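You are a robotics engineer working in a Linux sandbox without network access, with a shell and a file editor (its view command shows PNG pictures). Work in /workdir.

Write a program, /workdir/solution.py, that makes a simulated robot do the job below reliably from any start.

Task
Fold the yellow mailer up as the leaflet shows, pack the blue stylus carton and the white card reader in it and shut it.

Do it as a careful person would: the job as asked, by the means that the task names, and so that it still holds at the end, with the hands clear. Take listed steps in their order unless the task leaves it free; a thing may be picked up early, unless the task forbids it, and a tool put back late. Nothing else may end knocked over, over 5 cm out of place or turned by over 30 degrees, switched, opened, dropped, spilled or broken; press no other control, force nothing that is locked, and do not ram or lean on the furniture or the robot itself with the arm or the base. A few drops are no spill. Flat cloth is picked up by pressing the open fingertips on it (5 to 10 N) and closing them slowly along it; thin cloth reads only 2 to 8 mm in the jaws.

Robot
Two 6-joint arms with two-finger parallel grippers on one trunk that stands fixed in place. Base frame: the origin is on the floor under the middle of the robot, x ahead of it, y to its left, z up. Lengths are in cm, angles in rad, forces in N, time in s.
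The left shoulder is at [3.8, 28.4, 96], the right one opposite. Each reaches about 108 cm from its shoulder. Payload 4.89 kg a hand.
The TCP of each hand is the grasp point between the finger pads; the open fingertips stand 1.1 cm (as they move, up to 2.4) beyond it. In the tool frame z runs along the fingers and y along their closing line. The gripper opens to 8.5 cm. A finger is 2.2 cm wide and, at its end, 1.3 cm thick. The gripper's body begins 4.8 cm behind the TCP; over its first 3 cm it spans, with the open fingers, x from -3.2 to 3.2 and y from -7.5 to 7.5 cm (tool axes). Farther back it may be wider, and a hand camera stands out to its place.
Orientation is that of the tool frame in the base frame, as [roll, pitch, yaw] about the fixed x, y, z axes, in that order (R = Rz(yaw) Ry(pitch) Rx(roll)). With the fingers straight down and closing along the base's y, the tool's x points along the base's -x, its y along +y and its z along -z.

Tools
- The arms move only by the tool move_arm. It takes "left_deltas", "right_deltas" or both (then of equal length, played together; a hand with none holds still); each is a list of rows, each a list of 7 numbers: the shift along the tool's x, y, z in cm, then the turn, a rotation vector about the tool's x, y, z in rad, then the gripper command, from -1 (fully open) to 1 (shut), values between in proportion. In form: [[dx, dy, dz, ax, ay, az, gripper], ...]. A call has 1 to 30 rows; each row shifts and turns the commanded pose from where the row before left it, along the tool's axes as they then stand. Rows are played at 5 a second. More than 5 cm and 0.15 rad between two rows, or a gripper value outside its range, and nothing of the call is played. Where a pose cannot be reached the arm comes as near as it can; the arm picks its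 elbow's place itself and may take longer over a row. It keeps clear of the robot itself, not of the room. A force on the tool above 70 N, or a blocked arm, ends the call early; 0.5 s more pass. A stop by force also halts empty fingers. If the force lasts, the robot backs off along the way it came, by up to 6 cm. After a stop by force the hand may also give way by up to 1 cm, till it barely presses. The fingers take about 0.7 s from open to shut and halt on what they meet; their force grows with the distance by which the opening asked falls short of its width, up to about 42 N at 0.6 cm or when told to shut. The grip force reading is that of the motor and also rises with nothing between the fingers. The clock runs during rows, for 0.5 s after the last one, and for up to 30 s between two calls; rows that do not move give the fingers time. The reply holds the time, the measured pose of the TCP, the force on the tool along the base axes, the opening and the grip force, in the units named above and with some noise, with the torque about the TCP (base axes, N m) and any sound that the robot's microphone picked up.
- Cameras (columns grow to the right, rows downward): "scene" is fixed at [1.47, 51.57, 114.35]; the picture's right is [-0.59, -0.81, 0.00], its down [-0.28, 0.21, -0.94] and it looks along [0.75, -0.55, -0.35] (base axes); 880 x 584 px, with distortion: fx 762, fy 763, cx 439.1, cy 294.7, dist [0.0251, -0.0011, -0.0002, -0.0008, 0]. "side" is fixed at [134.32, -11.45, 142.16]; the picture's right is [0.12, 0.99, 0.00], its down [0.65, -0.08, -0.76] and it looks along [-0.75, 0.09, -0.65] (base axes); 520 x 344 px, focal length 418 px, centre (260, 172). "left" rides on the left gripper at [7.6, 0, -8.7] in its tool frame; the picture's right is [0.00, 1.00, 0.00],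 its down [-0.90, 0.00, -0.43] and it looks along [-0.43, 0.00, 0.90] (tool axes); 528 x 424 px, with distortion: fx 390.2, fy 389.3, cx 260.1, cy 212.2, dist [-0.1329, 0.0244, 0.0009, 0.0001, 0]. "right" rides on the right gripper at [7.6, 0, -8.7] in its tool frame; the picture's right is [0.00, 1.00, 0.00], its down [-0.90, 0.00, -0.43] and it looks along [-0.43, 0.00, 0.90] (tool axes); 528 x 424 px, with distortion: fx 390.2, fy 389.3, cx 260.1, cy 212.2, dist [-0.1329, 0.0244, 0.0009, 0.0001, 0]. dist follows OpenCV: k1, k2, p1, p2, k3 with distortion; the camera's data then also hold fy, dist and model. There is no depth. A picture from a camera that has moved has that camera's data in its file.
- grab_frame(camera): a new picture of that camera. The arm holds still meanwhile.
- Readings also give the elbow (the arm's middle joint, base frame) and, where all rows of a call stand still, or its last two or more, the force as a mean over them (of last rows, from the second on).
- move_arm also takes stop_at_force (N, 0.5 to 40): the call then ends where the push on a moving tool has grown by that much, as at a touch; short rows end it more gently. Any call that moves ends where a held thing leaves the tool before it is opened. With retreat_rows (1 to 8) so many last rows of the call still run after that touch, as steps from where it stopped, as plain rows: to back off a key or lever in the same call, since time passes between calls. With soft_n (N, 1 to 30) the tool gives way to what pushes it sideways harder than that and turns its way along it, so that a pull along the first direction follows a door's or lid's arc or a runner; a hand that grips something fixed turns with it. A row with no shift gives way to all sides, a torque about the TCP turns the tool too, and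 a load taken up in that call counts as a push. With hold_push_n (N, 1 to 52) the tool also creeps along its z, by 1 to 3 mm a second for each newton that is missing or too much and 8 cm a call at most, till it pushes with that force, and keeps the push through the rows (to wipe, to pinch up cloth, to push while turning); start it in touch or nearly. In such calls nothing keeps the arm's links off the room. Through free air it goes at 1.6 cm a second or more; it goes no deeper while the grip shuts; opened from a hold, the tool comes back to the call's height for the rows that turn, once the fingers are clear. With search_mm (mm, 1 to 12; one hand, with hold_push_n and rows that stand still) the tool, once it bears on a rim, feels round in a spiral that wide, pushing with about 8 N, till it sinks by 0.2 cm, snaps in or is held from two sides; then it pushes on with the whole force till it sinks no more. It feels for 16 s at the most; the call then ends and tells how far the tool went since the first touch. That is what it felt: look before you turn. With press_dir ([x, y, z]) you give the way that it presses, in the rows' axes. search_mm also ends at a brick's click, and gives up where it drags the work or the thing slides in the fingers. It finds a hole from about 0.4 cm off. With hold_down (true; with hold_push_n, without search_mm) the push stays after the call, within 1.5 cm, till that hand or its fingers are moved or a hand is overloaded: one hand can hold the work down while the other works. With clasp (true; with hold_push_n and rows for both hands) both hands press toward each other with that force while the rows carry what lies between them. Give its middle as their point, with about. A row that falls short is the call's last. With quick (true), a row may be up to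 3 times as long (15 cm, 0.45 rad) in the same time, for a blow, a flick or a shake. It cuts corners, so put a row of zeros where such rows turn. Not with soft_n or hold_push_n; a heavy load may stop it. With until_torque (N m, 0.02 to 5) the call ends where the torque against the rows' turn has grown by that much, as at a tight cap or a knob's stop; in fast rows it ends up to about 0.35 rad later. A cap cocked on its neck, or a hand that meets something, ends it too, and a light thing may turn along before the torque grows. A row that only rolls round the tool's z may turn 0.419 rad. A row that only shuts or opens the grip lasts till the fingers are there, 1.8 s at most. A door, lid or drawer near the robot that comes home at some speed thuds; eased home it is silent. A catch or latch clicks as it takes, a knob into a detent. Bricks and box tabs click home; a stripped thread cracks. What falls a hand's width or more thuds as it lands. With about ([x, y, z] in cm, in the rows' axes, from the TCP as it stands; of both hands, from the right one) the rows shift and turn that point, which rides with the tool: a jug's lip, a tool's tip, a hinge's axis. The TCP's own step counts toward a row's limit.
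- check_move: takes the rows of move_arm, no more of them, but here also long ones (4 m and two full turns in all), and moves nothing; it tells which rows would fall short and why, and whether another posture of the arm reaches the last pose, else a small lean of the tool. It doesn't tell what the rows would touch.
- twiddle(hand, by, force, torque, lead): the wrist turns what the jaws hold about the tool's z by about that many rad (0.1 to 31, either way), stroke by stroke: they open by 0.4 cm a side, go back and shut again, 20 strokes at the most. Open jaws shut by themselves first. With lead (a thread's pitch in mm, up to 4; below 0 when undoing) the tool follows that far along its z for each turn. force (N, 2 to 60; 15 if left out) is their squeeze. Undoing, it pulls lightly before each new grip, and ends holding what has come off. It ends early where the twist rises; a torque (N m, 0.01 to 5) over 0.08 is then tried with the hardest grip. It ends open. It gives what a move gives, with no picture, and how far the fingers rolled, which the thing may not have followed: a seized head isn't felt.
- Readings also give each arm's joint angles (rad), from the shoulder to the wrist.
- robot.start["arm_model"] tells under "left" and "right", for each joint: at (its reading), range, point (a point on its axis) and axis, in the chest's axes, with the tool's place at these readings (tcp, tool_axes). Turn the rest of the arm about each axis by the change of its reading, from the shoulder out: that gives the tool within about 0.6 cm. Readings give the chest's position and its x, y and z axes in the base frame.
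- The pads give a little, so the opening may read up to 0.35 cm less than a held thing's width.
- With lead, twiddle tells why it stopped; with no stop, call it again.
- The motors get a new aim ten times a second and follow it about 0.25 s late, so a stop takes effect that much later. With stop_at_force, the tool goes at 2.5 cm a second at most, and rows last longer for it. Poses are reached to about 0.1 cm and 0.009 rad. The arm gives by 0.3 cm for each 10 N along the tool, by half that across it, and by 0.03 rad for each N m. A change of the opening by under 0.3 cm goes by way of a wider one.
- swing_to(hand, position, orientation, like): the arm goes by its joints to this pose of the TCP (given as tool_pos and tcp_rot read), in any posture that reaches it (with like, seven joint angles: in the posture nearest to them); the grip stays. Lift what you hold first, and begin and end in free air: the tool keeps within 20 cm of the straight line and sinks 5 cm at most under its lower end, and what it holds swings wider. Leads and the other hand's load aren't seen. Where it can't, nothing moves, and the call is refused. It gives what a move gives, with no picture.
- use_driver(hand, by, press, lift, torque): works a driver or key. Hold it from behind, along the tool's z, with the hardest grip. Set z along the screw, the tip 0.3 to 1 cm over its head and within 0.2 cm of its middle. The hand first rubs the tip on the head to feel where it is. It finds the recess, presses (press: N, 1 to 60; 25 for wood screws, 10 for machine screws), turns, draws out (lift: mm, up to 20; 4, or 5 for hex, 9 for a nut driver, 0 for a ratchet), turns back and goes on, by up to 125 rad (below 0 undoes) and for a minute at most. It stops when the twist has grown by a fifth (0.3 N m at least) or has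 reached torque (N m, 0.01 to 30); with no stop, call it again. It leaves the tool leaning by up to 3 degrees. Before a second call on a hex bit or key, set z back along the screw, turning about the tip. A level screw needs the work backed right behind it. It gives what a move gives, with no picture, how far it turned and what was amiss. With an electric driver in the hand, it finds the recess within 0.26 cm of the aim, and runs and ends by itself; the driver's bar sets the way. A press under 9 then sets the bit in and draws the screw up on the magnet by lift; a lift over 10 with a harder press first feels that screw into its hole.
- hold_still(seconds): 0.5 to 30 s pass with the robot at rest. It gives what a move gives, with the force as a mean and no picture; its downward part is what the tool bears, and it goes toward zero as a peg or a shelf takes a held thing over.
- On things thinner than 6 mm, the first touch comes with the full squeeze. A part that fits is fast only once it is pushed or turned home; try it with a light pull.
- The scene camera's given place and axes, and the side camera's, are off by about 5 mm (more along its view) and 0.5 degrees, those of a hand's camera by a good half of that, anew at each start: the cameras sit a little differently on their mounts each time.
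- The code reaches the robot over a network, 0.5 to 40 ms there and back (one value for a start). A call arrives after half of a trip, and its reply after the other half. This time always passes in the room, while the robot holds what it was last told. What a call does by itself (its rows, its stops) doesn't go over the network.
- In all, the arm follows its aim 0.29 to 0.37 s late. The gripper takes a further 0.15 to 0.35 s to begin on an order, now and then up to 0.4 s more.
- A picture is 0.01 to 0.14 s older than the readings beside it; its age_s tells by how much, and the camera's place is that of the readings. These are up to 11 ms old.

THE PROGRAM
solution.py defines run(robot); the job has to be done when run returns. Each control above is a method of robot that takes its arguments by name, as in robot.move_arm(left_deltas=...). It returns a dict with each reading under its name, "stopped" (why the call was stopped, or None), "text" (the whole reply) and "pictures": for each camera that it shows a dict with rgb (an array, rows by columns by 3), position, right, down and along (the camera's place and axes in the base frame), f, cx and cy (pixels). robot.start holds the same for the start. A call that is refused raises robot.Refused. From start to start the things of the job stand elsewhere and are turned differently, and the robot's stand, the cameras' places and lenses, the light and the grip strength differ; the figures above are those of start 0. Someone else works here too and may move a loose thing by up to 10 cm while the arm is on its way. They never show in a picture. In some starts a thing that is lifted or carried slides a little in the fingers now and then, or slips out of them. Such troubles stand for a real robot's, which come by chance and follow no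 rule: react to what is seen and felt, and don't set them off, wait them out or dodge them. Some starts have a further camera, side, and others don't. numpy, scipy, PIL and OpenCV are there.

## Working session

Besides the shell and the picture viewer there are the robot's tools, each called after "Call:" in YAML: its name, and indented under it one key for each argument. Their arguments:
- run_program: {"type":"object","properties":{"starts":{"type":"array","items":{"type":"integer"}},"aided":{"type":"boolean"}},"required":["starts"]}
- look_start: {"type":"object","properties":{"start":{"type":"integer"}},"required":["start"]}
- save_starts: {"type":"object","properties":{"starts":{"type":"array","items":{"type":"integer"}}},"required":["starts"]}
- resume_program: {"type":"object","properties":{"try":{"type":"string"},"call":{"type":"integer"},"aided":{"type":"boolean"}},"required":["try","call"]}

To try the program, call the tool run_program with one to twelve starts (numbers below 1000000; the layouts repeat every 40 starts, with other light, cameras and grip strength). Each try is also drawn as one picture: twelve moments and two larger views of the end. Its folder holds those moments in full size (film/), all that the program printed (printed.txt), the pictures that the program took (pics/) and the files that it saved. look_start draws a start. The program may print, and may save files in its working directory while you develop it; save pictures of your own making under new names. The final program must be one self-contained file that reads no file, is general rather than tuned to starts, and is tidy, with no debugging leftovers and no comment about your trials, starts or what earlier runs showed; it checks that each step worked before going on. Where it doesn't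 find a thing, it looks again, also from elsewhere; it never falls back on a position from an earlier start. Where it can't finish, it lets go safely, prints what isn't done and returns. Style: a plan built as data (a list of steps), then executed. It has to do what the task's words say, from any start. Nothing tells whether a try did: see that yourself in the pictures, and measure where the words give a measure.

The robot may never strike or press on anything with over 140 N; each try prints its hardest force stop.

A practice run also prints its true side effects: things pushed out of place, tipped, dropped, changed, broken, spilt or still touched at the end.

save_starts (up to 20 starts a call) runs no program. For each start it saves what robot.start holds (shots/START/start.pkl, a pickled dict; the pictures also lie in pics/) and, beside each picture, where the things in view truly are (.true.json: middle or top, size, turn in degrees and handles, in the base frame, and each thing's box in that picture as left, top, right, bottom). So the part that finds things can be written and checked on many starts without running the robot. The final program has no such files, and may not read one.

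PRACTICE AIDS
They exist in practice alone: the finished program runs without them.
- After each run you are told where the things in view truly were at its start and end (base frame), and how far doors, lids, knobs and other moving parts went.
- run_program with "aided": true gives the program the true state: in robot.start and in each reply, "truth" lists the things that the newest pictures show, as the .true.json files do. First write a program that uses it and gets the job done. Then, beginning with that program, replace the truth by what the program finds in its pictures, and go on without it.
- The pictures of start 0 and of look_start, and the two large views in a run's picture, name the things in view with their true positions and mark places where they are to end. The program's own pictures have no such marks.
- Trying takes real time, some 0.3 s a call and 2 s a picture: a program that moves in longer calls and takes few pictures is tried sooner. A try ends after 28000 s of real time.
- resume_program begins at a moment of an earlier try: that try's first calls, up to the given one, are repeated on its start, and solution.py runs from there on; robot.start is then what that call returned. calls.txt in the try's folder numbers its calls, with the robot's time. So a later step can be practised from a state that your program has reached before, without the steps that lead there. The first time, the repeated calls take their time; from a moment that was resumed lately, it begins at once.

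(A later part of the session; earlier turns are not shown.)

```bash
cd /workdir; cat src/d_job.py | sed -n 520,1022p
```

```text
    def straddle(self, side):
        self.hold(side, (10.5 * side, -0.8), lean(0, -10))

    def turn_ear(self, name):
        end, side = name

        def pushing(angle):
            if end == "back ear":
                R = lean(ramp(angle, (-10, 30, 70), (42, 31, 17)),
                         ramp(angle, (-50, 0, 30, 70), (12, 3, -9, -21)),
                         ramp(angle, (10, 90), (80, 0)), side)
            else:
                R = lean(ramp(angle, (60, 140), (20, 0)),
                         ramp(angle, (-50, 0, 60, 140), (-15, -20, -15, -8)), 0, side)
            height = ramp(angle, (20, 85), (1.9, 2.8))
            along = height if end == "back ear" else -height
            return above_table(self.on_face({name: angle}, name, 3.4, along, R), 0.6)

        angles = span(self.fold(name) - 20, 160, 7)
        self.travel(side, drawn_back(pushing(angles[0]), 9), pushing(angles[0]))
        self.rig.feel(self.in_base(side, [pushing(a) for a in (*angles, 160)]), 12, 1.0)
        reached = min(angles, key=lambda a: norm(pushing(a).p - self.aim(side).p))
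        self.stroke(side, [pushing(a) for a in span(reached, min(reached, 70), 10)], BRISK)
        self.travel(side, shifted(drawn_back(self.aim(side), 9), side * X))

    def turn_ears(self, side):
        self.straddle(-side)
        for name in (("front ear", side), ("back ear", side)):
            if self.fold(name) < 70:
                self.turn_ear(name)
        self.rest(side)
        self.let_go(-side)

    def set_upright(self, side):
        """Pushes front and back wall back to upright; turning the ears makes them sag."""
        def front(angle):
            return self.on_face({"front": angle}, "front", 4.3, 3 * side, lean(10, -30, 0, side))

        def back(angle):
            R = lean(10, ramp(angle, (60, 100), (32, 10)), 0, side)
            return self.on_face({"back": angle}, "back", 14.5, 3 * side, R)

        start = min(60, self.fold("back") - 11)
        self.travel(side, shifted(front(55), 10 * Z), front(55))
        self.stroke(side, [front(a) for a in (*span(55, 97, 6), 97, 70)])
        self.travel(side, shifted(front(70), vec(4 * side, 0, 9)),
                    shifted(back(90), vec(20 * side, 0, 3)),
                    shifted(back(start), 16 * side * X), back(start))
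        self.stroke(side, [back(a) for a in (*span(start, 100, 3), 100, 74)], BRISK)
        self.travel(side, shifted(back(74), vec(19 * side, 0, 3)))

    def roll(self, side):
        """Raises a side wall over the ears and bends its inner half down into the tray."""
        outer, top, inner = side_wall(side)

        def folds(rise, curl):
            first = ramp(curl, (30, 130, 180), (0, 20, 90))
            return {outer: rise, top: first, inner: curl - first}

        def curl_at(rise):
            return ramp(rise, (50, 88), (58, 70))

        def lifting(rise):
            R = lean(ramp(rise, (0, 30), (35, 28)), 0, ramp(rise, (30, 68), (90, 0)), side)
            radius, along = ramp(rise, (25, 72), (1.7, 3.3)), ramp(rise, (30, 70), (-2.4, 0))
            return above_table(self.on_face(folds(rise, curl_at(rise)), inner, radius, along, R))

        def bending(rise, curl, spare):
            """One finger bends the inner wall while the other backs the outer one."""
            point = self.mailer.refolded(folds(rise, curl)).spot(inner, 3.6)[0]
            R = lean(min(28, 0.6 * (180 - curl)), 0, 0, side)
            R = R @ turn(Y, ramp(rise, (72, 86), (0, -9)))
            across = -side * R[:, 1]
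            width = (8.97 + spare - side * point[0]) / abs(across[0]) * ramp(rise, (72, 80), (0, 1))
            return tips_at(point + across * width / 2, R, width)

        if self.fold(outer) < 35:
            self.pry(side, inner, -2.4, lean(0, 0, 90, side), 70)
            before = shifted(lifting(0), 5 * side * X)
            self.travel(side, shifted(before, 10 * Z), shifted(before, 4 * Z))
            self.travel(side, before, speed=BRISK)
            self.stroke(side, [lifting(a) for a in span(0, 72, 4)], 0.8)
            curl = 74
            path = [bending(a, curl_at(a), ramp(a, (80, 88), (2, 0.8))) for a in span(74, 88, 2)]
        else:  # the wall has been rolled and has sprung back
            curl, path = np.clip(self.fold(top) + self.fold(inner) - 20, 74, 95), []
            before = shifted(bending(88, curl, 0.8), 6 * side * X)
            self.travel(side, shifted(before, 10 * Z), before)
        path += [bending(ramp(c, (70, 100), (88, 90)), c, ramp(c, (85, 105), (0.8, 0)))
                 for c in (*span(curl, 180, 4), 180, 180)]
        self.stroke(side, path, 0.5)

    def lock(self, side):
        """With the fingers astride the rolled wall, presses its tab home with the palm."""
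        def astride(height, width):
            return opened(tips_at((8.5 * side, 2.6, height), lean(0, -40, 0, side), 1.0), width)

        clicks = self.rig.clicks
        self.stroke(side, [opened(self.aim(side), 1.25)] * 2
                    + [astride(2.6, 1.25), astride(1.9, 1.25)] + [astride(1.9, 0.85)] * 4, 1.0)
        for width, force in ((0.85, 20), (0.85, 30), (0.85, 42), (0, 30), (1.4, 40), (0.85, 42)):
            self.rig.push_down(side, force, width, rows=8)
            if self.rig.clicks > clicks and force > 40:
                break
        self.rig.adopt(side)
        self.stroke(side, [opened(shifted(self.aim(side), height * Z), width) for height, width
                           in ((0.5, 1.5), (1.5, 1.5), (2, 1.5), (2, 3), (2, 3))])
        self.travel(side, shifted(self.aim(side), vec(0, -3, 6)), speed=BRISK)

    def roll_first_side(self, side):
        self.straddle(-side)
        self.set_upright(side)
        self.glance(side, {"front": 86, "back": 85})
        self.roll(side)
        self.lock(side)
        self.rest(side)
        self.let_go(-side)

    def roll_second_side(self, side):
        self.clamp(-side)
        self.roll(side)
        self.lock(side)
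        self.rest(side)
        self.unclamp(-side)


# ---------------------------------------------------------------- packing

class Packing(Layout):
    """Lays the carton along the front of the tray and the reader behind it."""

    def inspect(self, item):
        """Looks into the tray for a thing; tells whether it lies there."""
        self.rest(LEFT)
        self.travel(RIGHT, OVER_TRAY)
        view, middle = self.eyes.view(RIGHT), self.mailer.origin + (CARD + item.size[2]) * Z
        place = spotted([view], item, middle, middle, TRAY_RADIUS - 0.5)
        if item == CARTON and carton_hides_rim(view, self.mailer):
            place = None
        self.stowed.pop(item, None)
        self.jolted = False
        if place:
            self.places[item] = place
            self.stowed[item] = Place(self.mailer.R.T @ (place.middle - self.mailer.origin),
                                      wrap(place.yaw - self.mailer.yaw, 180))
        return place is not None

    def check_grip(self, item):
        if not self.rig.has_grip():
            raise Failed(f"the {item.name} is not in the fingers")

    def grasp(self, item, pose, room):
        """Comes down round a thing, shuts the fingers on it and checks that they have it."""
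        wide = opened(pose, min(OPEN, pose.width + room))
        self.rig.travel({RIGHT: [shifted(wide, 12 * Z), shifted(wide, 3.5 * Z)]})
        if self.rig.feel({RIGHT: [wide]}, 6):
            raise Failed(f"the {item.name} has moved")
        self.rig.play({RIGHT: [opened(pose, 0)] * 6}, SLOW)
        self.rig.adopt(RIGHT)
        self.rig.taken_at = pose
        self.check_grip(item)

    def pick_up(self, item, by_ends, back, grip):
        """Takes a thing by its ends or its sides, with the fingertips grip above the table."""
        place = self.find(item)
        for _ in range(3):
            if self.awkwardness(place.middle) > 0:
                self.draw_aside(item, self.mailer.footprint(), 6)
                place = self.find(item)
        if self.awkwardness(place.middle) > 2:
            raise Failed(f"the {item.name} is out of reach")
        R = turn(Z, wrap(place.yaw + 90 * by_ends, 180) - 90) @ lean(0, back)
        width = item.size[0 if by_ends else 1]
        self.grasp(item, tips_at(place.middle + (grip - item.size[2]) * Z, R, width), 3)
        self.rig.travel({RIGHT: [shifted(self.rig.aim[RIGHT], 2 * Z)]}, BRISK)
        self.check_grip(item)

    def take_from_wall(self, grip):
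        """Takes the carton again if it has slipped onto the right wall; tells whether it had."""
        views = []
        for pose in (OVER_TRAY, REST[RIGHT]):
            self.travel(RIGHT, pose)
            views.append(self.eyes.view(RIGHT))
        if not (found := propped_carton(views, self.mailer)):
            return False
        middle, R = found
        _, width, height = CARTON.size
        pose = tips_at(middle + (grip - height / 2) * R[:, 2], R @ lean(0, 0, 90), width)
        self.grasp(CARTON, self.mailer.to_base(pose), 2.2)
        self.rig.travel({RIGHT: [shifted(self.rig.aim[RIGHT], 4 * Z)]}, BRISK)
        return True

    def bring_over(self, item, v, R, height):
        """Carries a thing to above its place in the tray; gives the pose in which to let it go."""
        self.glance(LEFT)
        self.carried.add(item)
        goal = opened(tips_at((0, v, CARD + height), R, self.rig.taken_at.width), 0)
        way = [(21.5, 7 - v, 3), (16.5, 2 - v, 7), (13, -0.7, 7), (0, -0.7, 7)]
        way = [shift for shift in way if shift[0] < norm(self.aim(RIGHT).p[:2]) + 2]
        try:  # between the lid's wing and the table's edge, so that nothing can fall to the floor
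            self.travel(RIGHT, *(shifted(goal, vec(*shift)) for shift in way), speed=3)
        finally:
            self.places[item] = self.places[item]._replace(middle=self.rig.pose(RIGHT).p)
        self.check_grip(item)
        return goal

    def release(self, goal):
        """Lowers the held thing to goal, or until it touches, and opens the fingers a little."""
        self.rig.feel(self.in_base(RIGHT, [shifted(goal, 1.2 * Z), goal, goal]), 5)
        loose = opened(self.aim(RIGHT), self.rig.taken_at.width + 0.6)
        self.rig.taken_at = None
        self.stroke(RIGHT, [loose] * 4)
        self.travel(RIGHT, shifted(loose, vec(0, -0.3, 7)), shifted(loose, vec(0, -3, 12)),
                    speed=BRISK)

    def carton_into_tray(self):
        grip = 0.6
        if not (CARTON in self.carried and self.take_from_wall(grip)):
            self.pick_up(CARTON, False, 0, grip)
        goal = self.bring_over(CARTON, -0.8, lean(0, 0, 90), 1.6)
        depth = tip_reach(CARTON.size[1]) + grip
        offset = carton_offset(self.eyes.view(RIGHT), self.rig.pose(RIGHT), depth)
        if offset is None or abs(offset) > 2.5:
            raise Failed("the carton sits badly in the fingers")
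        goal = shifted(goal, -offset * X)
        self.travel(RIGHT, shifted(goal, vec(0, -0.3, 6.5)), speed=BRISK)
        self.release(goal)

    def centre_carton(self):
        """Draws the carton to the middle of the tray, clear of where wings and tuck flap go."""
        u, v, z = self.stowed[CARTON].middle
        rim = tips_on(vec(-7.6, -2.5, 6.05), Z, lean(32, -10, 90, LEFT))
        self.travel(LEFT, shifted(rim, vec(-4, -2, 9)), shifted(rim, 2 * Z))
        self.land(LEFT, rim, 25)
        touch = self.mailer.to_base(tips_on(vec(u + 1.5, max(v, -2.4), z), Z, lean(10, -15)))
        way = self.mailer.R @ vec(-u - 0.15 * np.sign(u), max(0, -1.5 - v), 0)
        self.drag(CARTON, touch, [share * way for share in np.linspace(0, 1, 5)])
        self.rest(RIGHT)
        self.leave(LEFT)
        self.glance(RIGHT)

    def nudge_carton(self):
        """Pushes the carton toward the front wall, to leave room for the reader behind it."""
        def pushing(v, height):
            return tips_at((0, v + 1.05, height), lean(0, -17), 5)

        behind = min(3, self.stowed[CARTON].middle[1] + 2.6)
        self.travel(RIGHT, pushing(-1, 12), pushing(behind, 6), speed=BRISK)
        self.ease(RIGHT, pushing(behind, 1))
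        self.stroke(RIGHT, [pushing(0.3, 1)] * 2, 0.4)
        self.travel(RIGHT, pushing(1, 1), pushing(-1, 12), speed=BRISK)

    def carton_room(self):
        """How far the carton in the tray keeps from where the wings and the tuck flap come down."""
        (u, v, _), yaw = self.stowed[CARTON]
        across, deep, _ = np.abs(turn(Z, yaw)) @ CARTON.size / 2
        return min(7.55 - abs(u) - across, 4.7 + v - deep)

    def settle_carton(self):
        if not self.inspect(CARTON):
            raise Failed("the carton is not in the tray")
        if self.carton_room() < 0.45:
            self.centre_carton()
            self.inspect(CARTON)

    def carton_lies_clear(self):
        return CARTON in self.stowed and not self.jolted and self.carton_room() > 0.25

    def pack_carton(self):
        if not (CARTON in self.carried and self.inspect(CARTON)):
            self.carton_into_tray()
        self.settle_carton()
        if CARTON in self.stowed:
            self.nudge_carton()
            self.inspect(CARTON)

    def carton_is_packed(self):
        return self.carton_lies_clear() and self.stowed[CARTON].middle[1] < -1

    def pack_reader(self):
        if READER in self.carried and self.inspect(READER):
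            return
        self.pick_up(READER, True, -17, 0.7)
        goal = self.bring_over(READER, 2.5, lean(0, -17), 0.8)
        self.travel(RIGHT, shifted(goal, vec(0, -0.5, 6.5)), speed=BRISK)
        self.release(goal)
        self.inspect(READER)

    def reader_is_packed(self):
        return READER in self.stowed


# ---------------------------------------------------------------- shutting

class Shutting(Station):
    """Folds the lid's wings and tuck flap and brings the lid down."""

    def astride_lid(self, side, u, height, behind, width, out):
        """Fingers astride the upright lid from the side, the rear one this far behind it."""
        point, normal = self.mailer.spot("lid", height, side * u)
        R = self.mailer.placing("lid")[0] @ turn(X, -90) @ lean(out, 0, 90, side)
        return tips_at(point + normal * (behind - width / 2), R, width)

    def steady(self, side):
        """Holds the tray down by the outer rim of a side wall, clear of the lid."""
        pose = tips_at((9.4 * side, -0.3, 5.95), lean(17, 0, 90, side), 6.5)
        self.travel(side, shifted(pose, vec(6 * side, 0, 8)), shifted(pose, 2 * Z))
        self.land(side, pose, 30)
        self.confirm_hold(side)

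    def fold_tuck(self, side):
        """Bends the tuck flap forward while the other hand pinches the lid below it."""
        def pinching(u, width):
            return self.astride_lid(-side, u, 1.9, (width - CARD) / 2, width, 70)

        def pushing(angle):
            R = lean(10, ramp(angle, (80, 130), (0, -12)), 90, side)
            return self.on_face({"tuck": angle}, "tuck", 3.4, 1.5 * side, R)

        self.travel(-side, shifted(pinching(20, 4), 8 * Z), pinching(15, 4))
        self.travel(-side, pinching(6.5, 4), speed=BRISK)
        self.stroke(-side, [pinching(6.5, 0)] * 5)
        self.confirm_hold(-side)
        start, end = min(self.fold("tuck") - 22, 30), 122
        first, last = pushing(start), pushing(40)
        self.travel(side, shifted(first, vec(14 * side, 0, 6)), shifted(first, 4 * Z), first)
        self.stroke(side, [pushing(a) for a in (*span(start, end, 8), end)])
        self.stroke(side, [pushing(a) for a in span(end, 40, 15)] + [shifted(last, 3 * Z)], BRISK)
        self.travel(side, shifted(last, vec(14 * side, 0, 4)))
        self.stroke(-side, [pinching(6.5, 4)] * 4)
        self.travel(-side, pinching(16, 4), shifted(pinching(18, 4), 4 * Z), speed=BRISK)

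    def fold_wing(self, side):
        """Turns a wing in with a fingertip, then squeezes it toward the lid to set the crease."""
        name, outward = ("wing", side), side * X

        def pushing(angle):
            R = lean(47, ramp(angle, (0, 60), (18, 0)), 90, side)
            return self.on_face({name: angle}, name, 3.5, 5.1, R)

        def astride(u, behind, width):
            return self.astride_lid(side, u, 3.7, behind, width, 48)

        self.clamp(-side)
        start, self.jolted = self.fold(name) - 30, True
        first = pushing(start)
        self.travel(side, shifted(first, 9 * (outward + Z)), shifted(first, 4 * outward))
        if self.rig.feel(self.in_base(side, map(pushing, span(start, 130, 8))), 14):
            raise Failed("the wing has caught on the finger")
        self.stroke(side, [shifted(pushing(130), 6 * outward), astride(12.5, 0.9, 4)], BRISK)
        self.stroke(side, [astride(5.2, 0.9, 4)])
        gap = max(0.5, 0.95 - 0.15 * self.pinches[side])
        self.pinches[side] += 1
        self.stroke(side, [astride(5.2, 0, gap)] * 5 + [astride(5.2, 0, 6.2)] * 3, 0.35)
        self.travel(side, astride(5.2, 0.8, 7), astride(15, 0.8, 7), speed=BRISK)
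        self.travel(side, shifted(astride(17, 0.8, 7), 6 * Z))
        self.rest(side)
        self.unclamp(-side)

    def shut(self, side):
        """One finger brings the lid down while the other guides the tuck flap in."""
        def closing(tilt):
            wall = ramp(tilt, (0, 20), (self.fold("back"), 90))
            mailer = self.mailer.refolded({"back": wall, "lid": tilt + 90 - wall,
                                           "tuck": ramp(tilt, (48, 56), (52, 112))})
            lid = mailer.spot("lid", 7.4, 1.5 * side)[0]
            tuck = mailer.spot("tuck", 2.9, 1.5 * side)[0]
            slope = np.degrees(np.arctan2(tuck[2] - lid[2], lid[1] - tuck[1]))
            back = np.clip(slope + ramp(tilt, (47, 51), (4, 0)), -30, ramp(tilt, (0, 40), (6, 18)))
            width = min(8.3, norm(lid - tuck) + ramp(tilt, (44, 48, 66, 74), (3.3, 0, 0, 2.5)))
            middle = lid + vec(0, -cos(back), sin(back)) * width / 2
            return tips_at(middle, lean(0, back, 90, side), width)

        self.steady(-side)
        start = min(self.fold("lid") + self.fold("back") - 100, 30)
        first = closing(start)
        self.travel(side, shifted(first, vec(12 * side, 0, 7)), shifted(first, 6 * Z), first)
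        if self.rig.feel(self.in_base(side, map(closing, span(start, 44, 5))), 10, 0.5):
            raise Failed("the lid has caught on something")
        tilts = (*span(44, 48, 0.6), 48, *span(48, 56, 0.5), *span(56, 90, 3))
        self.stroke(side, map(closing, tilts), 0.5)
        self.rig.push_down(side, 15, rows=20)
        self.let_go(side)
        self.rest(side)
        self.leave(-side)

    def press_lid(self, side):
        """Presses a lid home whose flaps are already in."""
        pose = tips_on(self.mailer.spot("lid", 8.3)[0], Z, lean(0, -10))
        self.travel(side, shifted(pose, 6 * Z), shifted(pose, 1.5 * Z))
        self.rig.feel(self.in_base(side, [shifted(pose, -4 * Z)]), 12)
        self.rig.push_down(side, 20, rows=30)
        self.let_go(side)

    def is_shut(self):
        return self.fold("back") + self.fold("lid") > 179


class Job(Folding, Packing, Shutting):
    """All the work. Each piece starts from what was last seen, so that it can be repeated."""


# ---------------------------------------------------------------- the plan

def ears(side, angle):
    return {("front ear", side): angle, ("back ear", side): angle}


def both(name, angle):
    return {(name, side): angle for side in NAME}


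def rolled_wall(side):
    return dict(zip(side_wall(side), (90, 85, 95))) | ears(side, 90)


# "usual" holds the angles at which a step leaves the creases that it bends. It is done when
# those under "least" are seen folded that far and its check, if it has one, holds.
Step = namedtuple("Step", "title action usual least check", defaults=({}, {}, None))
SAGGED = {"front": 76, "back": 72}
LID_UP = {"back": 85, "lid": 0}
SHUT = {"front": 85, "back": 90, "lid": 90, "tuck": 88}
TRIES = 4

PLAN = [
    Step("find the blank and the things", Job.survey, check=Job.has_found_all),
    Step("lay the blank square", Job.lay_square, check=Job.lies_square),
    Step("take its measure", Job.calibrate, check=lambda job: job.eyes.calibrated),
    Step("clear room around it", Job.clear_bench, check=Job.bench_is_clear),
    Step("raise the front wall", Job.raise_front,
         usual={"front": 86} | both("front ear", -30), least={"front": 80}),
    Step("raise the back wall", Job.raise_back,
         usual={"front": 84, "back": 84, "lid": 0, "tuck": 15} | both("back ear", -10),
         least={"back": 79}),
    Step("turn the right ears in", lambda job: job.turn_ears(RIGHT),
         usual=SAGGED | ears(RIGHT, 81), least=ears(RIGHT, 70)),
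    Step("turn the left ears in", lambda job: job.turn_ears(LEFT),
         usual=SAGGED | ears(LEFT, 81), least=ears(LEFT, 70)),
    Step("roll the left wall over its ears", lambda job: job.roll_first_side(LEFT),
         usual=rolled_wall(LEFT), check=lambda job: job.rolled(LEFT)),
    Step("roll the right wall over its ears", lambda job: job.roll_second_side(RIGHT),
         usual=rolled_wall(RIGHT), check=lambda job: job.rolled(RIGHT)),
    Step("pack the stylus carton", Job.pack_carton, check=Job.carton_is_packed),
    Step("pack the card reader", Job.pack_reader, check=Job.reader_is_packed),
    Step("fold the tuck flap", lambda job: job.fold_tuck(LEFT),
         usual=LID_UP | {"tuck": 62}, least={"tuck": 52}),
    Step("fold the left wing", lambda job: job.fold_wing(LEFT),
         usual=LID_UP | {("wing", LEFT): 92}, least={("wing", LEFT): 86}),
    Step("fold the right wing", lambda job: job.fold_wing(RIGHT),
         usual=LID_UP | {("wing", RIGHT): 92}, least={("wing", RIGHT): 86}),
    Step("see that the carton is clear of the flaps", Job.settle_carton,
         check=Job.carton_lies_clear),
    Step("tuck the lid in", lambda job: job.shut(RIGHT), usual=SHUT, least={"lid": 65, "tuck": 80}),
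    Step("press it home", lambda job: job.press_lid(RIGHT), usual=SHUT, check=Job.is_shut),
]


def is_done(job, step):
    return (all(job.fold(name) >= angle for name, angle in step.least.items())
            and (step.check is None or step.check(job)))


def work(job, step):
    if job.eyes.calibrated:
        job.get_ready()
    step.action(job)


def review(job, step):
    if job.mailer:
        job.look(step.usual)


def attempt(job, step, part):
    """Runs a part of a step; after a mishap it lets go and says so. Tells whether it went well."""
    try:
        part(job, step)
    except (Failed, job.rig.robot.Refused) as mishap:
        print(f"{step.title}: {mishap}")
        job.withdraw()
        return False
    return True


def carry_out(job, step):
    """Does a step, looks at the outcome, and tries again; tells whether it came right."""
    for _ in range(TRIES):
        if is_done(job, step):
            return True
        attempt(job, step, work)
        if not any(attempt(job, step, review) for _ in range(2)):
            return False
    return is_done(job, step)


def run(robot):
    job = Job(robot)
    for number, step in enumerate(PLAN):
        if not carry_out(job, step):
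            print(f"Stopped. Not done: {'; '.join(rest.title for rest in PLAN[number:])}.")
            return
    print("The mailer is folded, packed and shut.")
```

```bash
cd /workdir; cat src/c_eyes.py
```

```text
# ---------------------------------------------------------------- pictures

def sampled(image, pixels, outside=0.0):
    """The image's values at a table of pixel positions."""
    return cv2.remap(image, np.ascontiguousarray(pixels, np.float32), None, cv2.INTER_LINEAR,
                     borderMode=cv2.BORDER_CONSTANT, borderValue=outside)


def hand_balls(pose, whole):
    """Balls, as middle and radius, that enclose a hand's fingers or the whole hand."""
    reach = tip_reach(pose.width)
    balls = [((x, sign * (pose.width / 2 + out), reach - back), radius + 0.4 * whole)
             for sign in (-1, 1) for x in (-0.7, 0.1, 0.8)
             for out, back, radius in ((0.45, 0.4, 0.8), (0.7, 1.2, 0.95), (0.7, 2.2, 1.0),
                                       (0.8, 3.2, 1.1), (1.0, 4.4, 1.6))]
    if whole:
        balls += [((0, sign * (pose.width / 4 + 2.8), -5), 2.8) for sign in (-1, 1)]
        balls += [((0, 0, z), 4.8) for z in range(-9, -34, -4)]
        balls += [((8, 0, -10), 3.2), ((-5.5, 0, -11), 3.0)]
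    return [(pose.p + pose.R @ middle, radius) for middle, radius in balls]


class View:
    """A hand camera's picture, with the colour measures that tell the things apart."""

    def __init__(self, picture, side, hands):
        self.side = side
        self.eye = vec(*picture["position"])
        axes = np.column_stack([picture[name] for name in ("right", "down", "along")])
        self.axes = Rotation.from_matrix(axes).as_matrix()
        self.focal = vec(picture["f"], picture.get("fy", picture["f"]))
        self.centre = vec(picture["cx"], picture["cy"])
        self.distortion = vec(*picture.get("dist", np.zeros(5)))
        red, green, blue = cv2.split(cv2.GaussianBlur(np.float32(picture["rgb"]), (0, 0), 0.7))
        self.free = self.clear_of(hands, red.shape)
        self.card = green - 1.3 * blue
        self.yellow = np.clip(((green - blue) / (green + blue + 8) - 0.40) / 0.08, -1, 1)
        self.yellow[self.free == 0] = 0
        self.blue = np.clip((blue - red) / (blue + red + 8), -0.3, 0.3)
        self.white = np.log(blue + 8)

    def clear_of(self, hands, shape):
        """Marks the pixels in which no hand is in the way."""
        pixels = np.float32(np.dstack(np.meshgrid(*(np.arange(1.5, n, 4) for n in shape[::-1]))))
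        rays = self.rays(pixels.reshape(-1, 2))
        free = np.ones(len(rays), bool)
        for side, pose in hands.items():
            for middle, radius in hand_balls(pose, side != self.side):
                way = middle - self.eye
                free &= rays @ way < np.sqrt(max(0, way @ way - radius ** 2))
        return cv2.resize(np.float32(free.reshape(pixels.shape[:2])), shape[::-1])

    def remounted(self, error):
        """The same picture from a camera shifted and turned by error, in its own axes."""
        view = copy.copy(self)
        view.eye = self.eye + self.axes @ error[:3]
        view.axes = self.axes @ Rotation.from_rotvec(error[3:], degrees=True).as_matrix()
        return view

    def rays(self, pixels):
        flat = cv2.undistortPoints(((pixels - self.centre) / self.focal)[:, None], np.eye(3),
                                   self.distortion)[:, 0]
        rays = np.column_stack([flat, np.ones(len(flat))]) @ self.axes.T
        return rays / np.linalg.norm(rays, axis=1, keepdims=True)

    def project(self, points):
        own = (points - self.eye) @ self.axes
        x, y = np.moveaxis(np.clip(own[..., :2] / np.maximum(own[..., 2:], 0.1), -1.2, 1.2), -1, 0)
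        k1, k2, p1, p2, k3 = self.distortion
        r = x * x + y * y
        scale = 1 + r * (k1 + r * (k2 + r * k3))
        bent = [x * scale + 2 * p1 * x * y + p2 * (r + 2 * x * x),
                y * scale + 2 * p2 * x * y + p1 * (r + 2 * y * y)]
        return self.centre + self.focal * np.stack(bent, -1)

    def from_above(self, image, middle, yaw, radius, grain):
        """The level square around middle, drawn with its rows along yaw; NaN where unseen."""
        steps = np.arange(-round(radius / grain), round(radius / grain) + 1) * grain
        along, across, _ = turn(Z, yaw).T
        points = middle + steps[None, :, None] * along + steps[:, None, None] * across
        pixels = self.project(points)
        return points, np.where(sampled(self.free, pixels) > 0.99, sampled(image, pixels), np.nan)


# ---------------------------------------------------------------- matching the mailer

class Outlines:
    """Points along the outlines of all panels, as they lie flat."""
    GRAIN = 0.1

    def __init__(self):
        rows = []
        self.labels = np.full((640, 640), -1, np.int32)
        for index, panel in enumerate(PANELS.values()):
            corners = np.array(panel.outline)
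            cv2.fillPoly(self.labels, [np.int32(np.round(corners / self.GRAIN)) + 320], index)
            for start, end in zip(corners, np.roll(corners, -1, axis=0)):
                count = int(np.ceil(norm(end - start) / 0.8))
                step = (end - start) / count
                rows += [(index, *(start + (i + 0.5) * step), *step) for i in range(count)]
        rows = np.array(rows)
        self.panel = rows[:, 0].astype(int)
        self.points = np.column_stack([rows[:, 1:3], np.full(len(rows), CARD / 2)])
        self.steps = np.column_stack([rows[:, 3:5], np.zeros(len(rows))])
        self.outward = np.cross(self.steps, Z) / np.linalg.norm(self.steps, axis=1, keepdims=True)
        neighbour = self.label_at(self.points + 0.12 * self.outward)
        self.crease = np.where(neighbour < 0, -1, np.maximum(neighbour, self.panel) - 1)
        self.splits = np.flatnonzero(np.diff(self.panel)) + 1

    def label_at(self, points):
        cells = np.clip(np.round(points[..., :2] / self.GRAIN) + 320, 0, 639).astype(int)
        return self.labels[cells[..., 1], cells[..., 0]]


OUTLINES = Outlines()


class Shape:
    """The outline points of a mailer in the base frame."""

    def __init__(self, mailer):
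        turns, shifts = (np.array(part) for part in zip(*map(mailer.placing, PANELS)))
        self.turns, self.shifts = mailer.R @ turns, mailer.origin + shifts @ mailer.R.T
        self.normals = self.turns[OUTLINES.panel, :, 2]
        self.bends = np.array([mailer.folds[name] for name in CREASES])[OUTLINES.crease]
        self.points = self.turned(OUTLINES.points) + self.shifts[OUTLINES.panel]

    def turned(self, vectors):
        return np.einsum("nij,nj->ni", self.turns[OUTLINES.panel], vectors)

    def on_faces(self, faces):
        return self.points + faces[:, None] * CARD / 2 * self.normals

    def cover(self, view):
        """The pixels that the mailer covers in a view."""
        corners = np.int32(view.project(self.points - self.turned(OUTLINES.steps) / 2) * 8)
        mask = np.zeros(view.yellow.shape, np.uint8)
        for polygon in np.split(corners, OUTLINES.splits):
            cv2.fillPoly(mask, [polygon], 1, shift=3)
        return mask

    def card_along(self, eye, points):
        """For the sight line to each point, how far along it other card comes first."""
        eyes = np.einsum("pji,pj->pi", self.turns, eye - self.shifts)[:, None]
        ways = (points - eye) @ self.turns
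        share = (CARD / 2 - eyes[..., 2]) / (ways[..., 2] + 1e-9)
        panels = np.arange(len(PANELS))[:, None]
        hits = OUTLINES.label_at(eyes + share[..., None] * ways) == panels
        return np.where(hits & (panels != OUTLINES.panel), share, np.inf).min(axis=0)


class Edges:
    """The edges of a mailer that should show in a view, and what the picture has there."""

    def __init__(self, shape, view):
        sight = view.eye - shape.points
        self.view, self.faces = view, np.sign(np.sum(sight * shape.normals, axis=1))
        outward = shape.turned(OUTLINES.outward)
        hidden = shape.card_along(view.eye, shape.points - 0.15 * outward) < 0.998
        backed = shape.card_along(view.eye, shape.points + 0.3 * outward) < np.inf
        points = shape.on_faces(self.faces)
        pixels = view.project(points)
        free = sampled(view.free, pixels[:, None])[:, 0] > 0.99
        sharp = (OUTLINES.crease < 0) | ((self.faces < 0) & (shape.bends > 40))
        self.shown = shown = np.flatnonzero(free & ~hidden & (sharp | ~backed))
        self.pixels = pixels[shown]
        along = view.project((points + shape.turned(OUTLINES.steps))[shown]) - self.pixels
        self.lengths = np.linalg.norm(along, axis=1) + 1e-6
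        self.across = along[:, ::-1] * (-1, 1) * (self.faces[shown] / self.lengths)[:, None]
        self.backed = backed[shown]
        rims = view.project(shape.on_faces(-self.faces)[shown]) - self.pixels
        self.rims = np.maximum(0, np.sum(rims * self.across, axis=1))

    def weights(self):
        """The length that each point stands for; edges that fall together count once."""
        pairs = cKDTree(self.pixels).query_pairs(8, output_type="ndarray").T
        gaps, across = self.pixels[pairs[0]] - self.pixels[pairs[1]], self.across[pairs]
        beside = np.sum(gaps * across[0], axis=1)
        along = np.linalg.norm(gaps - beside[:, None] * across[0], axis=1)
        shared = (np.maximum(0, 1 - along / 7) * (np.abs(beside) < 3.5)
                  * (np.abs(np.sum(across[0] * across[1], axis=1)) > 0.9))
        doubled = (shared * self.lengths[pairs[::-1]]).ravel()
        crowd = self.lengths + np.bincount(pairs.ravel(), doubled, len(self.lengths))
        return self.lengths * np.minimum(1, np.maximum(7, self.lengths) / crowd)

    def falls(self, offsets):
        """How steeply the card's colour falls off at these offsets beside each edge."""
        pixels = self.pixels[:, None] + offsets[..., None] * self.across[:, None]
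        profiles = sampled(self.view.card, pixels, np.nan)
        level = np.maximum(profiles.max(axis=1, keepdims=True), 0) + 15
        return np.nan_to_num((profiles[:, :-2] - profiles[:, 2:]) / (2 * level))

    def strengths(self, reach):
        """How clear an edge there is, up to reach pixels aside; 1 is a good one.

        Before other card an edge is fainter, and the colour may rise again beyond its dark rim.
        """
        if not len(self.shown):
            return np.zeros((0, 2 * reach + 1))
        offsets = np.arange(-reach - 1, reach + 2)[None]
        fall, rise = self.falls(offsets), -self.falls(offsets + self.rims[:, None])
        return np.where(self.backed[:, None], np.maximum(fall, rise) / 0.085, fall / 0.15)

    def support(self, slack=1):
        return np.clip(self.strengths(slack).max(axis=1), 0, 1)

    def misses(self, reach):
        """How far beside each edge the picture has one, and how sure that is."""
        strengths = self.strengths(reach + 1)
        nearness = 1 - 0.5 * np.linspace(-1, 1, 2 * reach + 1) ** 2
        best = 1 + np.argmax(strengths[:, 1:-1] * nearness, axis=1)
        before, peak, after = (strengths[np.arange(len(best)), best + k] for k in (-1, 0, 1))
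        fine = np.clip(0.5 * (after - before) / np.maximum(2 * peak - before - after, 1e-6), -1, 1)
        sureness = np.clip(peak - 0.35, 0, 1) * self.weights() / np.where(self.backed, 10, 6)
        return best - reach - 1 + fine, sureness

    def drift(self, shape, view):
        """How far aside each edge comes to lie with a slightly different shape or view."""
        pixels = view.project(shape.on_faces(self.faces)[self.shown])
        return np.sum((pixels - self.pixels) * self.across, axis=1)


def overlap(views, shape):
    """Yellow pixels that the mailer covers, less the others that it covers."""
    return sum(float(np.vdot(view.yellow, np.float32(shape.cover(view)))) for view in views)


def likeness(views, mailer):
    shape = Shape(mailer)
    edges = [Edges(shape, view) for view in views]
    return overlap(views, shape) / 4 + sum(e.weights() @ (e.support() - 0.45) for e in edges)


def agreement(views, mailer, slack=1):
    """The share of the mailer's edges that the pictures bear out."""
    edges = [Edges(Shape(mailer), view) for view in views]
    total = sum(e.lengths.sum() for e in edges)
    return sum(e.lengths @ e.support(slack) for e in edges) / max(300, total)


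def adjust(scene, spreads, reaches):
    """Least squares on the edges, for values near zero that scene turns into mailer and views."""
    values = np.zeros(len(spreads))
    for reach in reaches:
        mailer, views = scene(values)
        edges = [Edges(Shape(mailer), view) for view in views]
        misses, weights = (np.concatenate(part) for part in zip(*(e.misses(reach) for e in edges)))
        slopes = []
        for nudge in np.diag(0.01 * spreads):
            mailer, views = scene(values + nudge)
            shape = Shape(mailer)
            slopes.append(100 * np.concatenate([e.drift(shape, v) for e, v in zip(edges, views)]))
        slopes, step = np.array(slopes), np.zeros(len(spreads))
        for _ in range(5):
            weighted = slopes * weights / (1 + ((misses - step @ slopes) / (0.3 * reach)) ** 2)
            step = np.linalg.solve(weighted @ slopes.T + np.eye(len(spreads)),
                                   weighted @ misses - values / spreads)
        values = values + step * spreads
    return values


def polished(views, mailer, loose):
    """Fine fit of the mailer's place and creases; those not named as loose hardly give."""
    names = [name for name in CREASES if name in loose or abs(mailer.folds[name]) > 5]

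    def scene(values):
        folds = {name: mailer.folds[name] + value for name, value in zip(names, values[3:])}
        return mailer.moved(*values[:3]).refolded(folds), views

    spreads = vec(1, 1, 3, *(6 if name in loose else 0.5 * len(views) for name in names))
    return scene(adjust(scene, spreads, (6, 4, 3, 2)))[0]


def rescanned(views, mailer, before, expected, margin):
    """Finds the angles of the creases that were worked on: all together, then one by one."""
    def merit(option):
        surprise = sum(min(25, *np.abs(option.folds[name] - vec(before[name], angle)))
                       for name, angle in expected.items())
        return likeness(views, option) - 0.4 * len(views) * surprise

    def best(*choices):
        return max([mailer] + [mailer.refolded(folds) for folds in choices], key=merit)

    mailer = best(*({name: (1 - share) * before[name] + share * expected[name] for name in expected}
                    for share in np.linspace(0.2, 1, 5)))
    for name in (name for name in CREASES if name in expected):
        low, high = sorted((before[name], expected[name]))
        mailer = best(*({name: angle} for angle in span(low - 20, high + margin, 4)))
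        mailer = best(*({name: mailer.folds[name] + by} for by in (-2, -1, 1, 2)))
    return mailer


def located(views, mailer, swings):
    """Searches the views for a mailer folded like this one and turned by about one of swings."""
    def climb(guess, stride):
        score = overlap(views, Shape(guess))
        for move in itertools.islice(itertools.cycle(np.diag(stride * vec(1, 1, 4))), 12):
            for option in (guess.moved(*move), guess.moved(*-move)):
                if (gain := overlap(views, Shape(option)) - score) > 0:
                    guess, score = option, score + gain
                    break
        return score, guess

    spots = []
    for view in views:
        _, _, stats, middles = cv2.connectedComponentsWithStats(np.uint8(view.yellow > 0.1))
        if len(stats) > 1:
            largest = 1 + np.argmax(stats[1:, cv2.CC_STAT_AREA])
            ray = view.rays(middles[[largest]])[0]
            height = Shape(mailer).points[:, 2].mean()
            point = view.eye + ray * (height - view.eye[2]) / ray[2]
            spots.append((stats[largest, cv2.CC_STAT_AREA], point))
    guesses = [mailer]
    for yaw in swings if spots else ():
        turned = mailer.moved(0, 0, yaw)
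        shift = max(spots, key=lambda spot: spot[0])[1] - Shape(turned).points.mean(axis=0)
        guesses.append(turned.moved(*shift[:2], 0))
    for stride, keep in ((2.5, 4), (1, 2), (0.35, 1)):
        ranked = sorted((climb(guess, stride) for guess in guesses), key=lambda pair: -pair[0])
        guesses = [guess for _, guess in ranked[:keep]]
    return guesses[0]


# ---------------------------------------------------------------- the table and the things

# How much a thing must stand out in the tray, where glare can whiten the carton, and on the table.
LEAST_CONTRAST = {CARTON: (0.14, 0.14), READER: (0.62, 0.33)}


def table_corner(views, inside):
    """The table's corner that points to the robot: where two edges to the darker floor meet."""
    grain, run, total = 0.5, 50, 0
    for view in views:
        points, light = view.from_above(view.white, inside, -45, 50, grain)
        for axis in (0, 1):
            rise = np.clip(np.roll(light, -2, axis) - np.roll(light, 2, axis), -0.5, 0.5)
            mean = cv2.blur(np.nan_to_num(rise), (run, 1) if axis == 0 else (1, run))
            total = total + np.roll(mean, -run // 2, 1 - axis)
    near = total[:len(total) // 2 - 6, :len(total) // 2 - 6]
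    return points[np.unravel_index(np.argmax(near), near.shape)][:2] if near.max() > 0.4 else None


def best_rectangle(view, item, tray, around, radius, yaws, grain):
    """The place where a rectangle of the thing's size stands out most on all four sides."""
    image, depth = (view.blue, item.size[2]) if item == CARTON else (view.white, 0.2)
    strip, found = round(0.6 / grain) | 1, []
    for yaw in yaws:
        points, picture = view.from_above(image, around - depth / 2 * Z, yaw, radius + 8, grain)
        unseen, picture = np.float32(np.isnan(picture)), np.nan_to_num(picture)
        sight = np.abs((around - view.eye) @ turn(Z, yaw))
        sizes = (item.size[:2] + depth * sight[:2] / sight[2]) / grain
        sides = []
        for axis, (size, other) in enumerate((sizes[::-1], sizes)):
            window = (int(0.9 * other) | 1, strip)[::1 - 2 * axis]
            mean = np.where(cv2.blur(unseen, window) > 1e-3, np.nan, cv2.blur(picture, window))
            inner, outer = round((size - strip) / 2), round((size + strip) / 2)
            sides += [np.roll(mean, sign * inner, axis) - np.roll(mean, sign * outer, axis)
                      for sign in (-1, 1)]
        sides = np.clip(np.nan_to_num(sides), 0, 1)
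        in_tray = np.linalg.norm(points[..., :2] - tray[:2], axis=2) < TRAY_RADIUS
        score = np.sqrt(np.sqrt(sides.prod(axis=0))) / np.where(in_tray, *LEAST_CONTRAST[item])
        score[np.linalg.norm(points[..., :2] - around[:2], axis=2) > radius] = 0
        at = np.unravel_index(np.argmax(score), score.shape)
        found.append((score[at], Place(points[at] + depth / 2 * Z, yaw)))
    return max(found, key=lambda pair: pair[0])


def spotted(views, item, tray, around, radius):
    """Where a thing lies within radius of around, or None; tray is the mailer's middle."""
    found = []
    for view in views:
        match = functools.partial(best_rectangle, view, item, tray)
        _, rough = match(around, radius, range(0, 180, 6), 0.2 + radius / 400)
        found.append(match(rough.middle, 0.8, rough.yaw + np.arange(-5, 6), 0.06))
    score, place = max(found, key=lambda pair: pair[0])
    return place if score > 1 else None


def carton_hides_rim(view, mailer):
    """Whether, seen from over the tray, the carton reaches up to the top of the right wall."""
    line = np.array([[mailer.point(vec(7.6, v, 6)) for v in span(-4.5, 4.5, 0.1)]])
    return np.count_nonzero(sampled(view.blue, view.project(line)) > 0.12) > 12


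def propped_carton(views, mailer):
    """The carton's middle and axes in the mailer's frame if it leans on the right wall, or None."""
    corners = vec(*itertools.product((-0.5, 0.5), repeat=3)) * CARTON.size
    blues = [cv2.morphologyEx(np.uint8(view.blue > 0.12), cv2.MORPH_CLOSE, np.ones((17, 17)))
             for view in views]

    def leaning(tilt, v, yaw):
        """Its foot is outside the tray if tilt is above zero; nearly level, it is balanced."""
        R, way = turn(Z, yaw) @ turn(Y, tilt), np.sign(tilt) * (abs(tilt) > 26)
        to_foot = (5.85 + 0.15 * way) / sin(max(26, abs(tilt)))
        from_rim = vec(way * (to_foot - CARTON.size[0] / 2), 0, CARTON.size[2] / 2)
        return vec(8.5 + 0.45 * way, v, 6) + R @ from_rim, R

    def covered(values):
        """The blue pixels and all pixels that the carton would cover."""
        middle, R = leaning(*values)
        points, counts = mailer.origin + (middle + corners @ R.T) @ mailer.R.T, np.zeros(2)
        for view, blue in zip(views, blues):
            mask = cv2.fillConvexPoly(0 * blue, cv2.convexHull(np.int32(view.project(points))), 1)
            counts += np.count_nonzero(mask & blue), np.count_nonzero(mask)
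        return counts

    def merit(values):
        return covered(values) @ (2, -1)

    best = max(itertools.product(span(-60, 60, 3), span(-4, 4, 0.8), span(-24, 24, 12)), key=merit)
    for scale in (1, 1, 0.5, 0.25):
        nudges = scale * vec(*itertools.product((-2, 0, 2), (-0.5, 0, 0.5), (-6, 0, 6)))
        best = max(best + nudges, key=merit)
    return leaning(*best) if np.divide(*covered(best)) > 0.72 else None


def carton_offset(view, hand, depth):
    """How far toward the camera the held carton's middle is; its bottom is depth beyond the TCP."""
    xs, ys = np.meshgrid(span(2.5, 11, 0.05), span(-1.2, 1.2, 0.2))
    points = hand.p + np.dstack([xs, ys, np.full_like(xs, depth)]) @ hand.R.T
    blue = sampled(view.blue, view.project(points)).mean(axis=0)
    fall = blue[:-6] - blue[6:]
    return xs[0, np.argmax(fall) + 3] - CARTON.size[0] / 2 if fall.max() > 0.2 else None


class Eyes:
    """Takes pictures with the hand cameras and keeps track of how these sit on their mounts."""

    def __init__(self, rig):
        self.rig = rig
        self.errors = {side: np.zeros(6) for side in NAME}
        self.calibrated = False

    def view(self, side):
        picture = self.rig.picture(side)
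        hands = {hand: self.rig.pose(hand) for hand in NAME}
        return View(picture, side, hands).remounted(self.errors[side])

    def find_blank(self, views, guess):
        """The flat blank, with the height at which it lies, or None."""
        mailer = located(views, guess, range(0, 360, 30))

        def scene(values):
            return Mailer(mailer.origin + values[:3], mailer.yaw + values[3]), views

        mailer = scene(adjust(scene, vec(2, 2, 3, 4), (12, 8, 6, 4, 3)))[0]
        return mailer if agreement(views, mailer, 4) > 0.65 else None

    def calibrate(self, views, mailer):
        """Fits the errors of both mounts, and the blank's place, to views from all round."""
        def scene(values):
            errors = dict(zip(NAME, values[3:].reshape(2, 6)))
            return mailer.moved(*values[:3]), [view.remounted(errors[view.side]) for view in views]

        values = adjust(scene, vec(1, 1, 2, *[0.15] * 12), (12, 8, 5, 3, 2))
        mailer, views = scene(values)
        if agreement(views, mailer) < 0.75:
            raise Failed("the views of the blank do not agree")
        for side, error in zip(NAME, values[3:].reshape(2, 6)):
            self.errors[side] = self.errors[side] + error
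        self.calibrated = True
        return mailer

    def refit(self, views, mailer, expected):
        """The mailer as the views show it; expected holds the angles that were worked toward."""
        def settled(guess, loose=expected, margin=20):
            for _ in range(2 * bool(loose)):
                guess = rescanned(views, guess, mailer.folds, loose, margin)
                guess = polished(views, guess, expected)
            return polished(views, guess, expected)

        def best(*options):
            return max(options, key=lambda option: likeness(views, option))

        fit, slack = settled(mailer), 1 if self.calibrated else 4
        if agreement(views, fit, slack) < 0.74:
            guesses = [mailer] + [mailer.refolded(expected)] * bool(expected)
            swings = (-15, 0, 15) if self.calibrated else range(0, 360, 30)
            fit = best(fit, *(settled(located(views, guess, swings)) for guess in guesses))
        if self.calibrated and len(views) > 1 and agreement(views, fit) < 0.84:
            fit = best(fit, settled(fit, mailer.folds | expected, 60))
        return fit if agreement(views, fit, slack) > 0.55 else None
```

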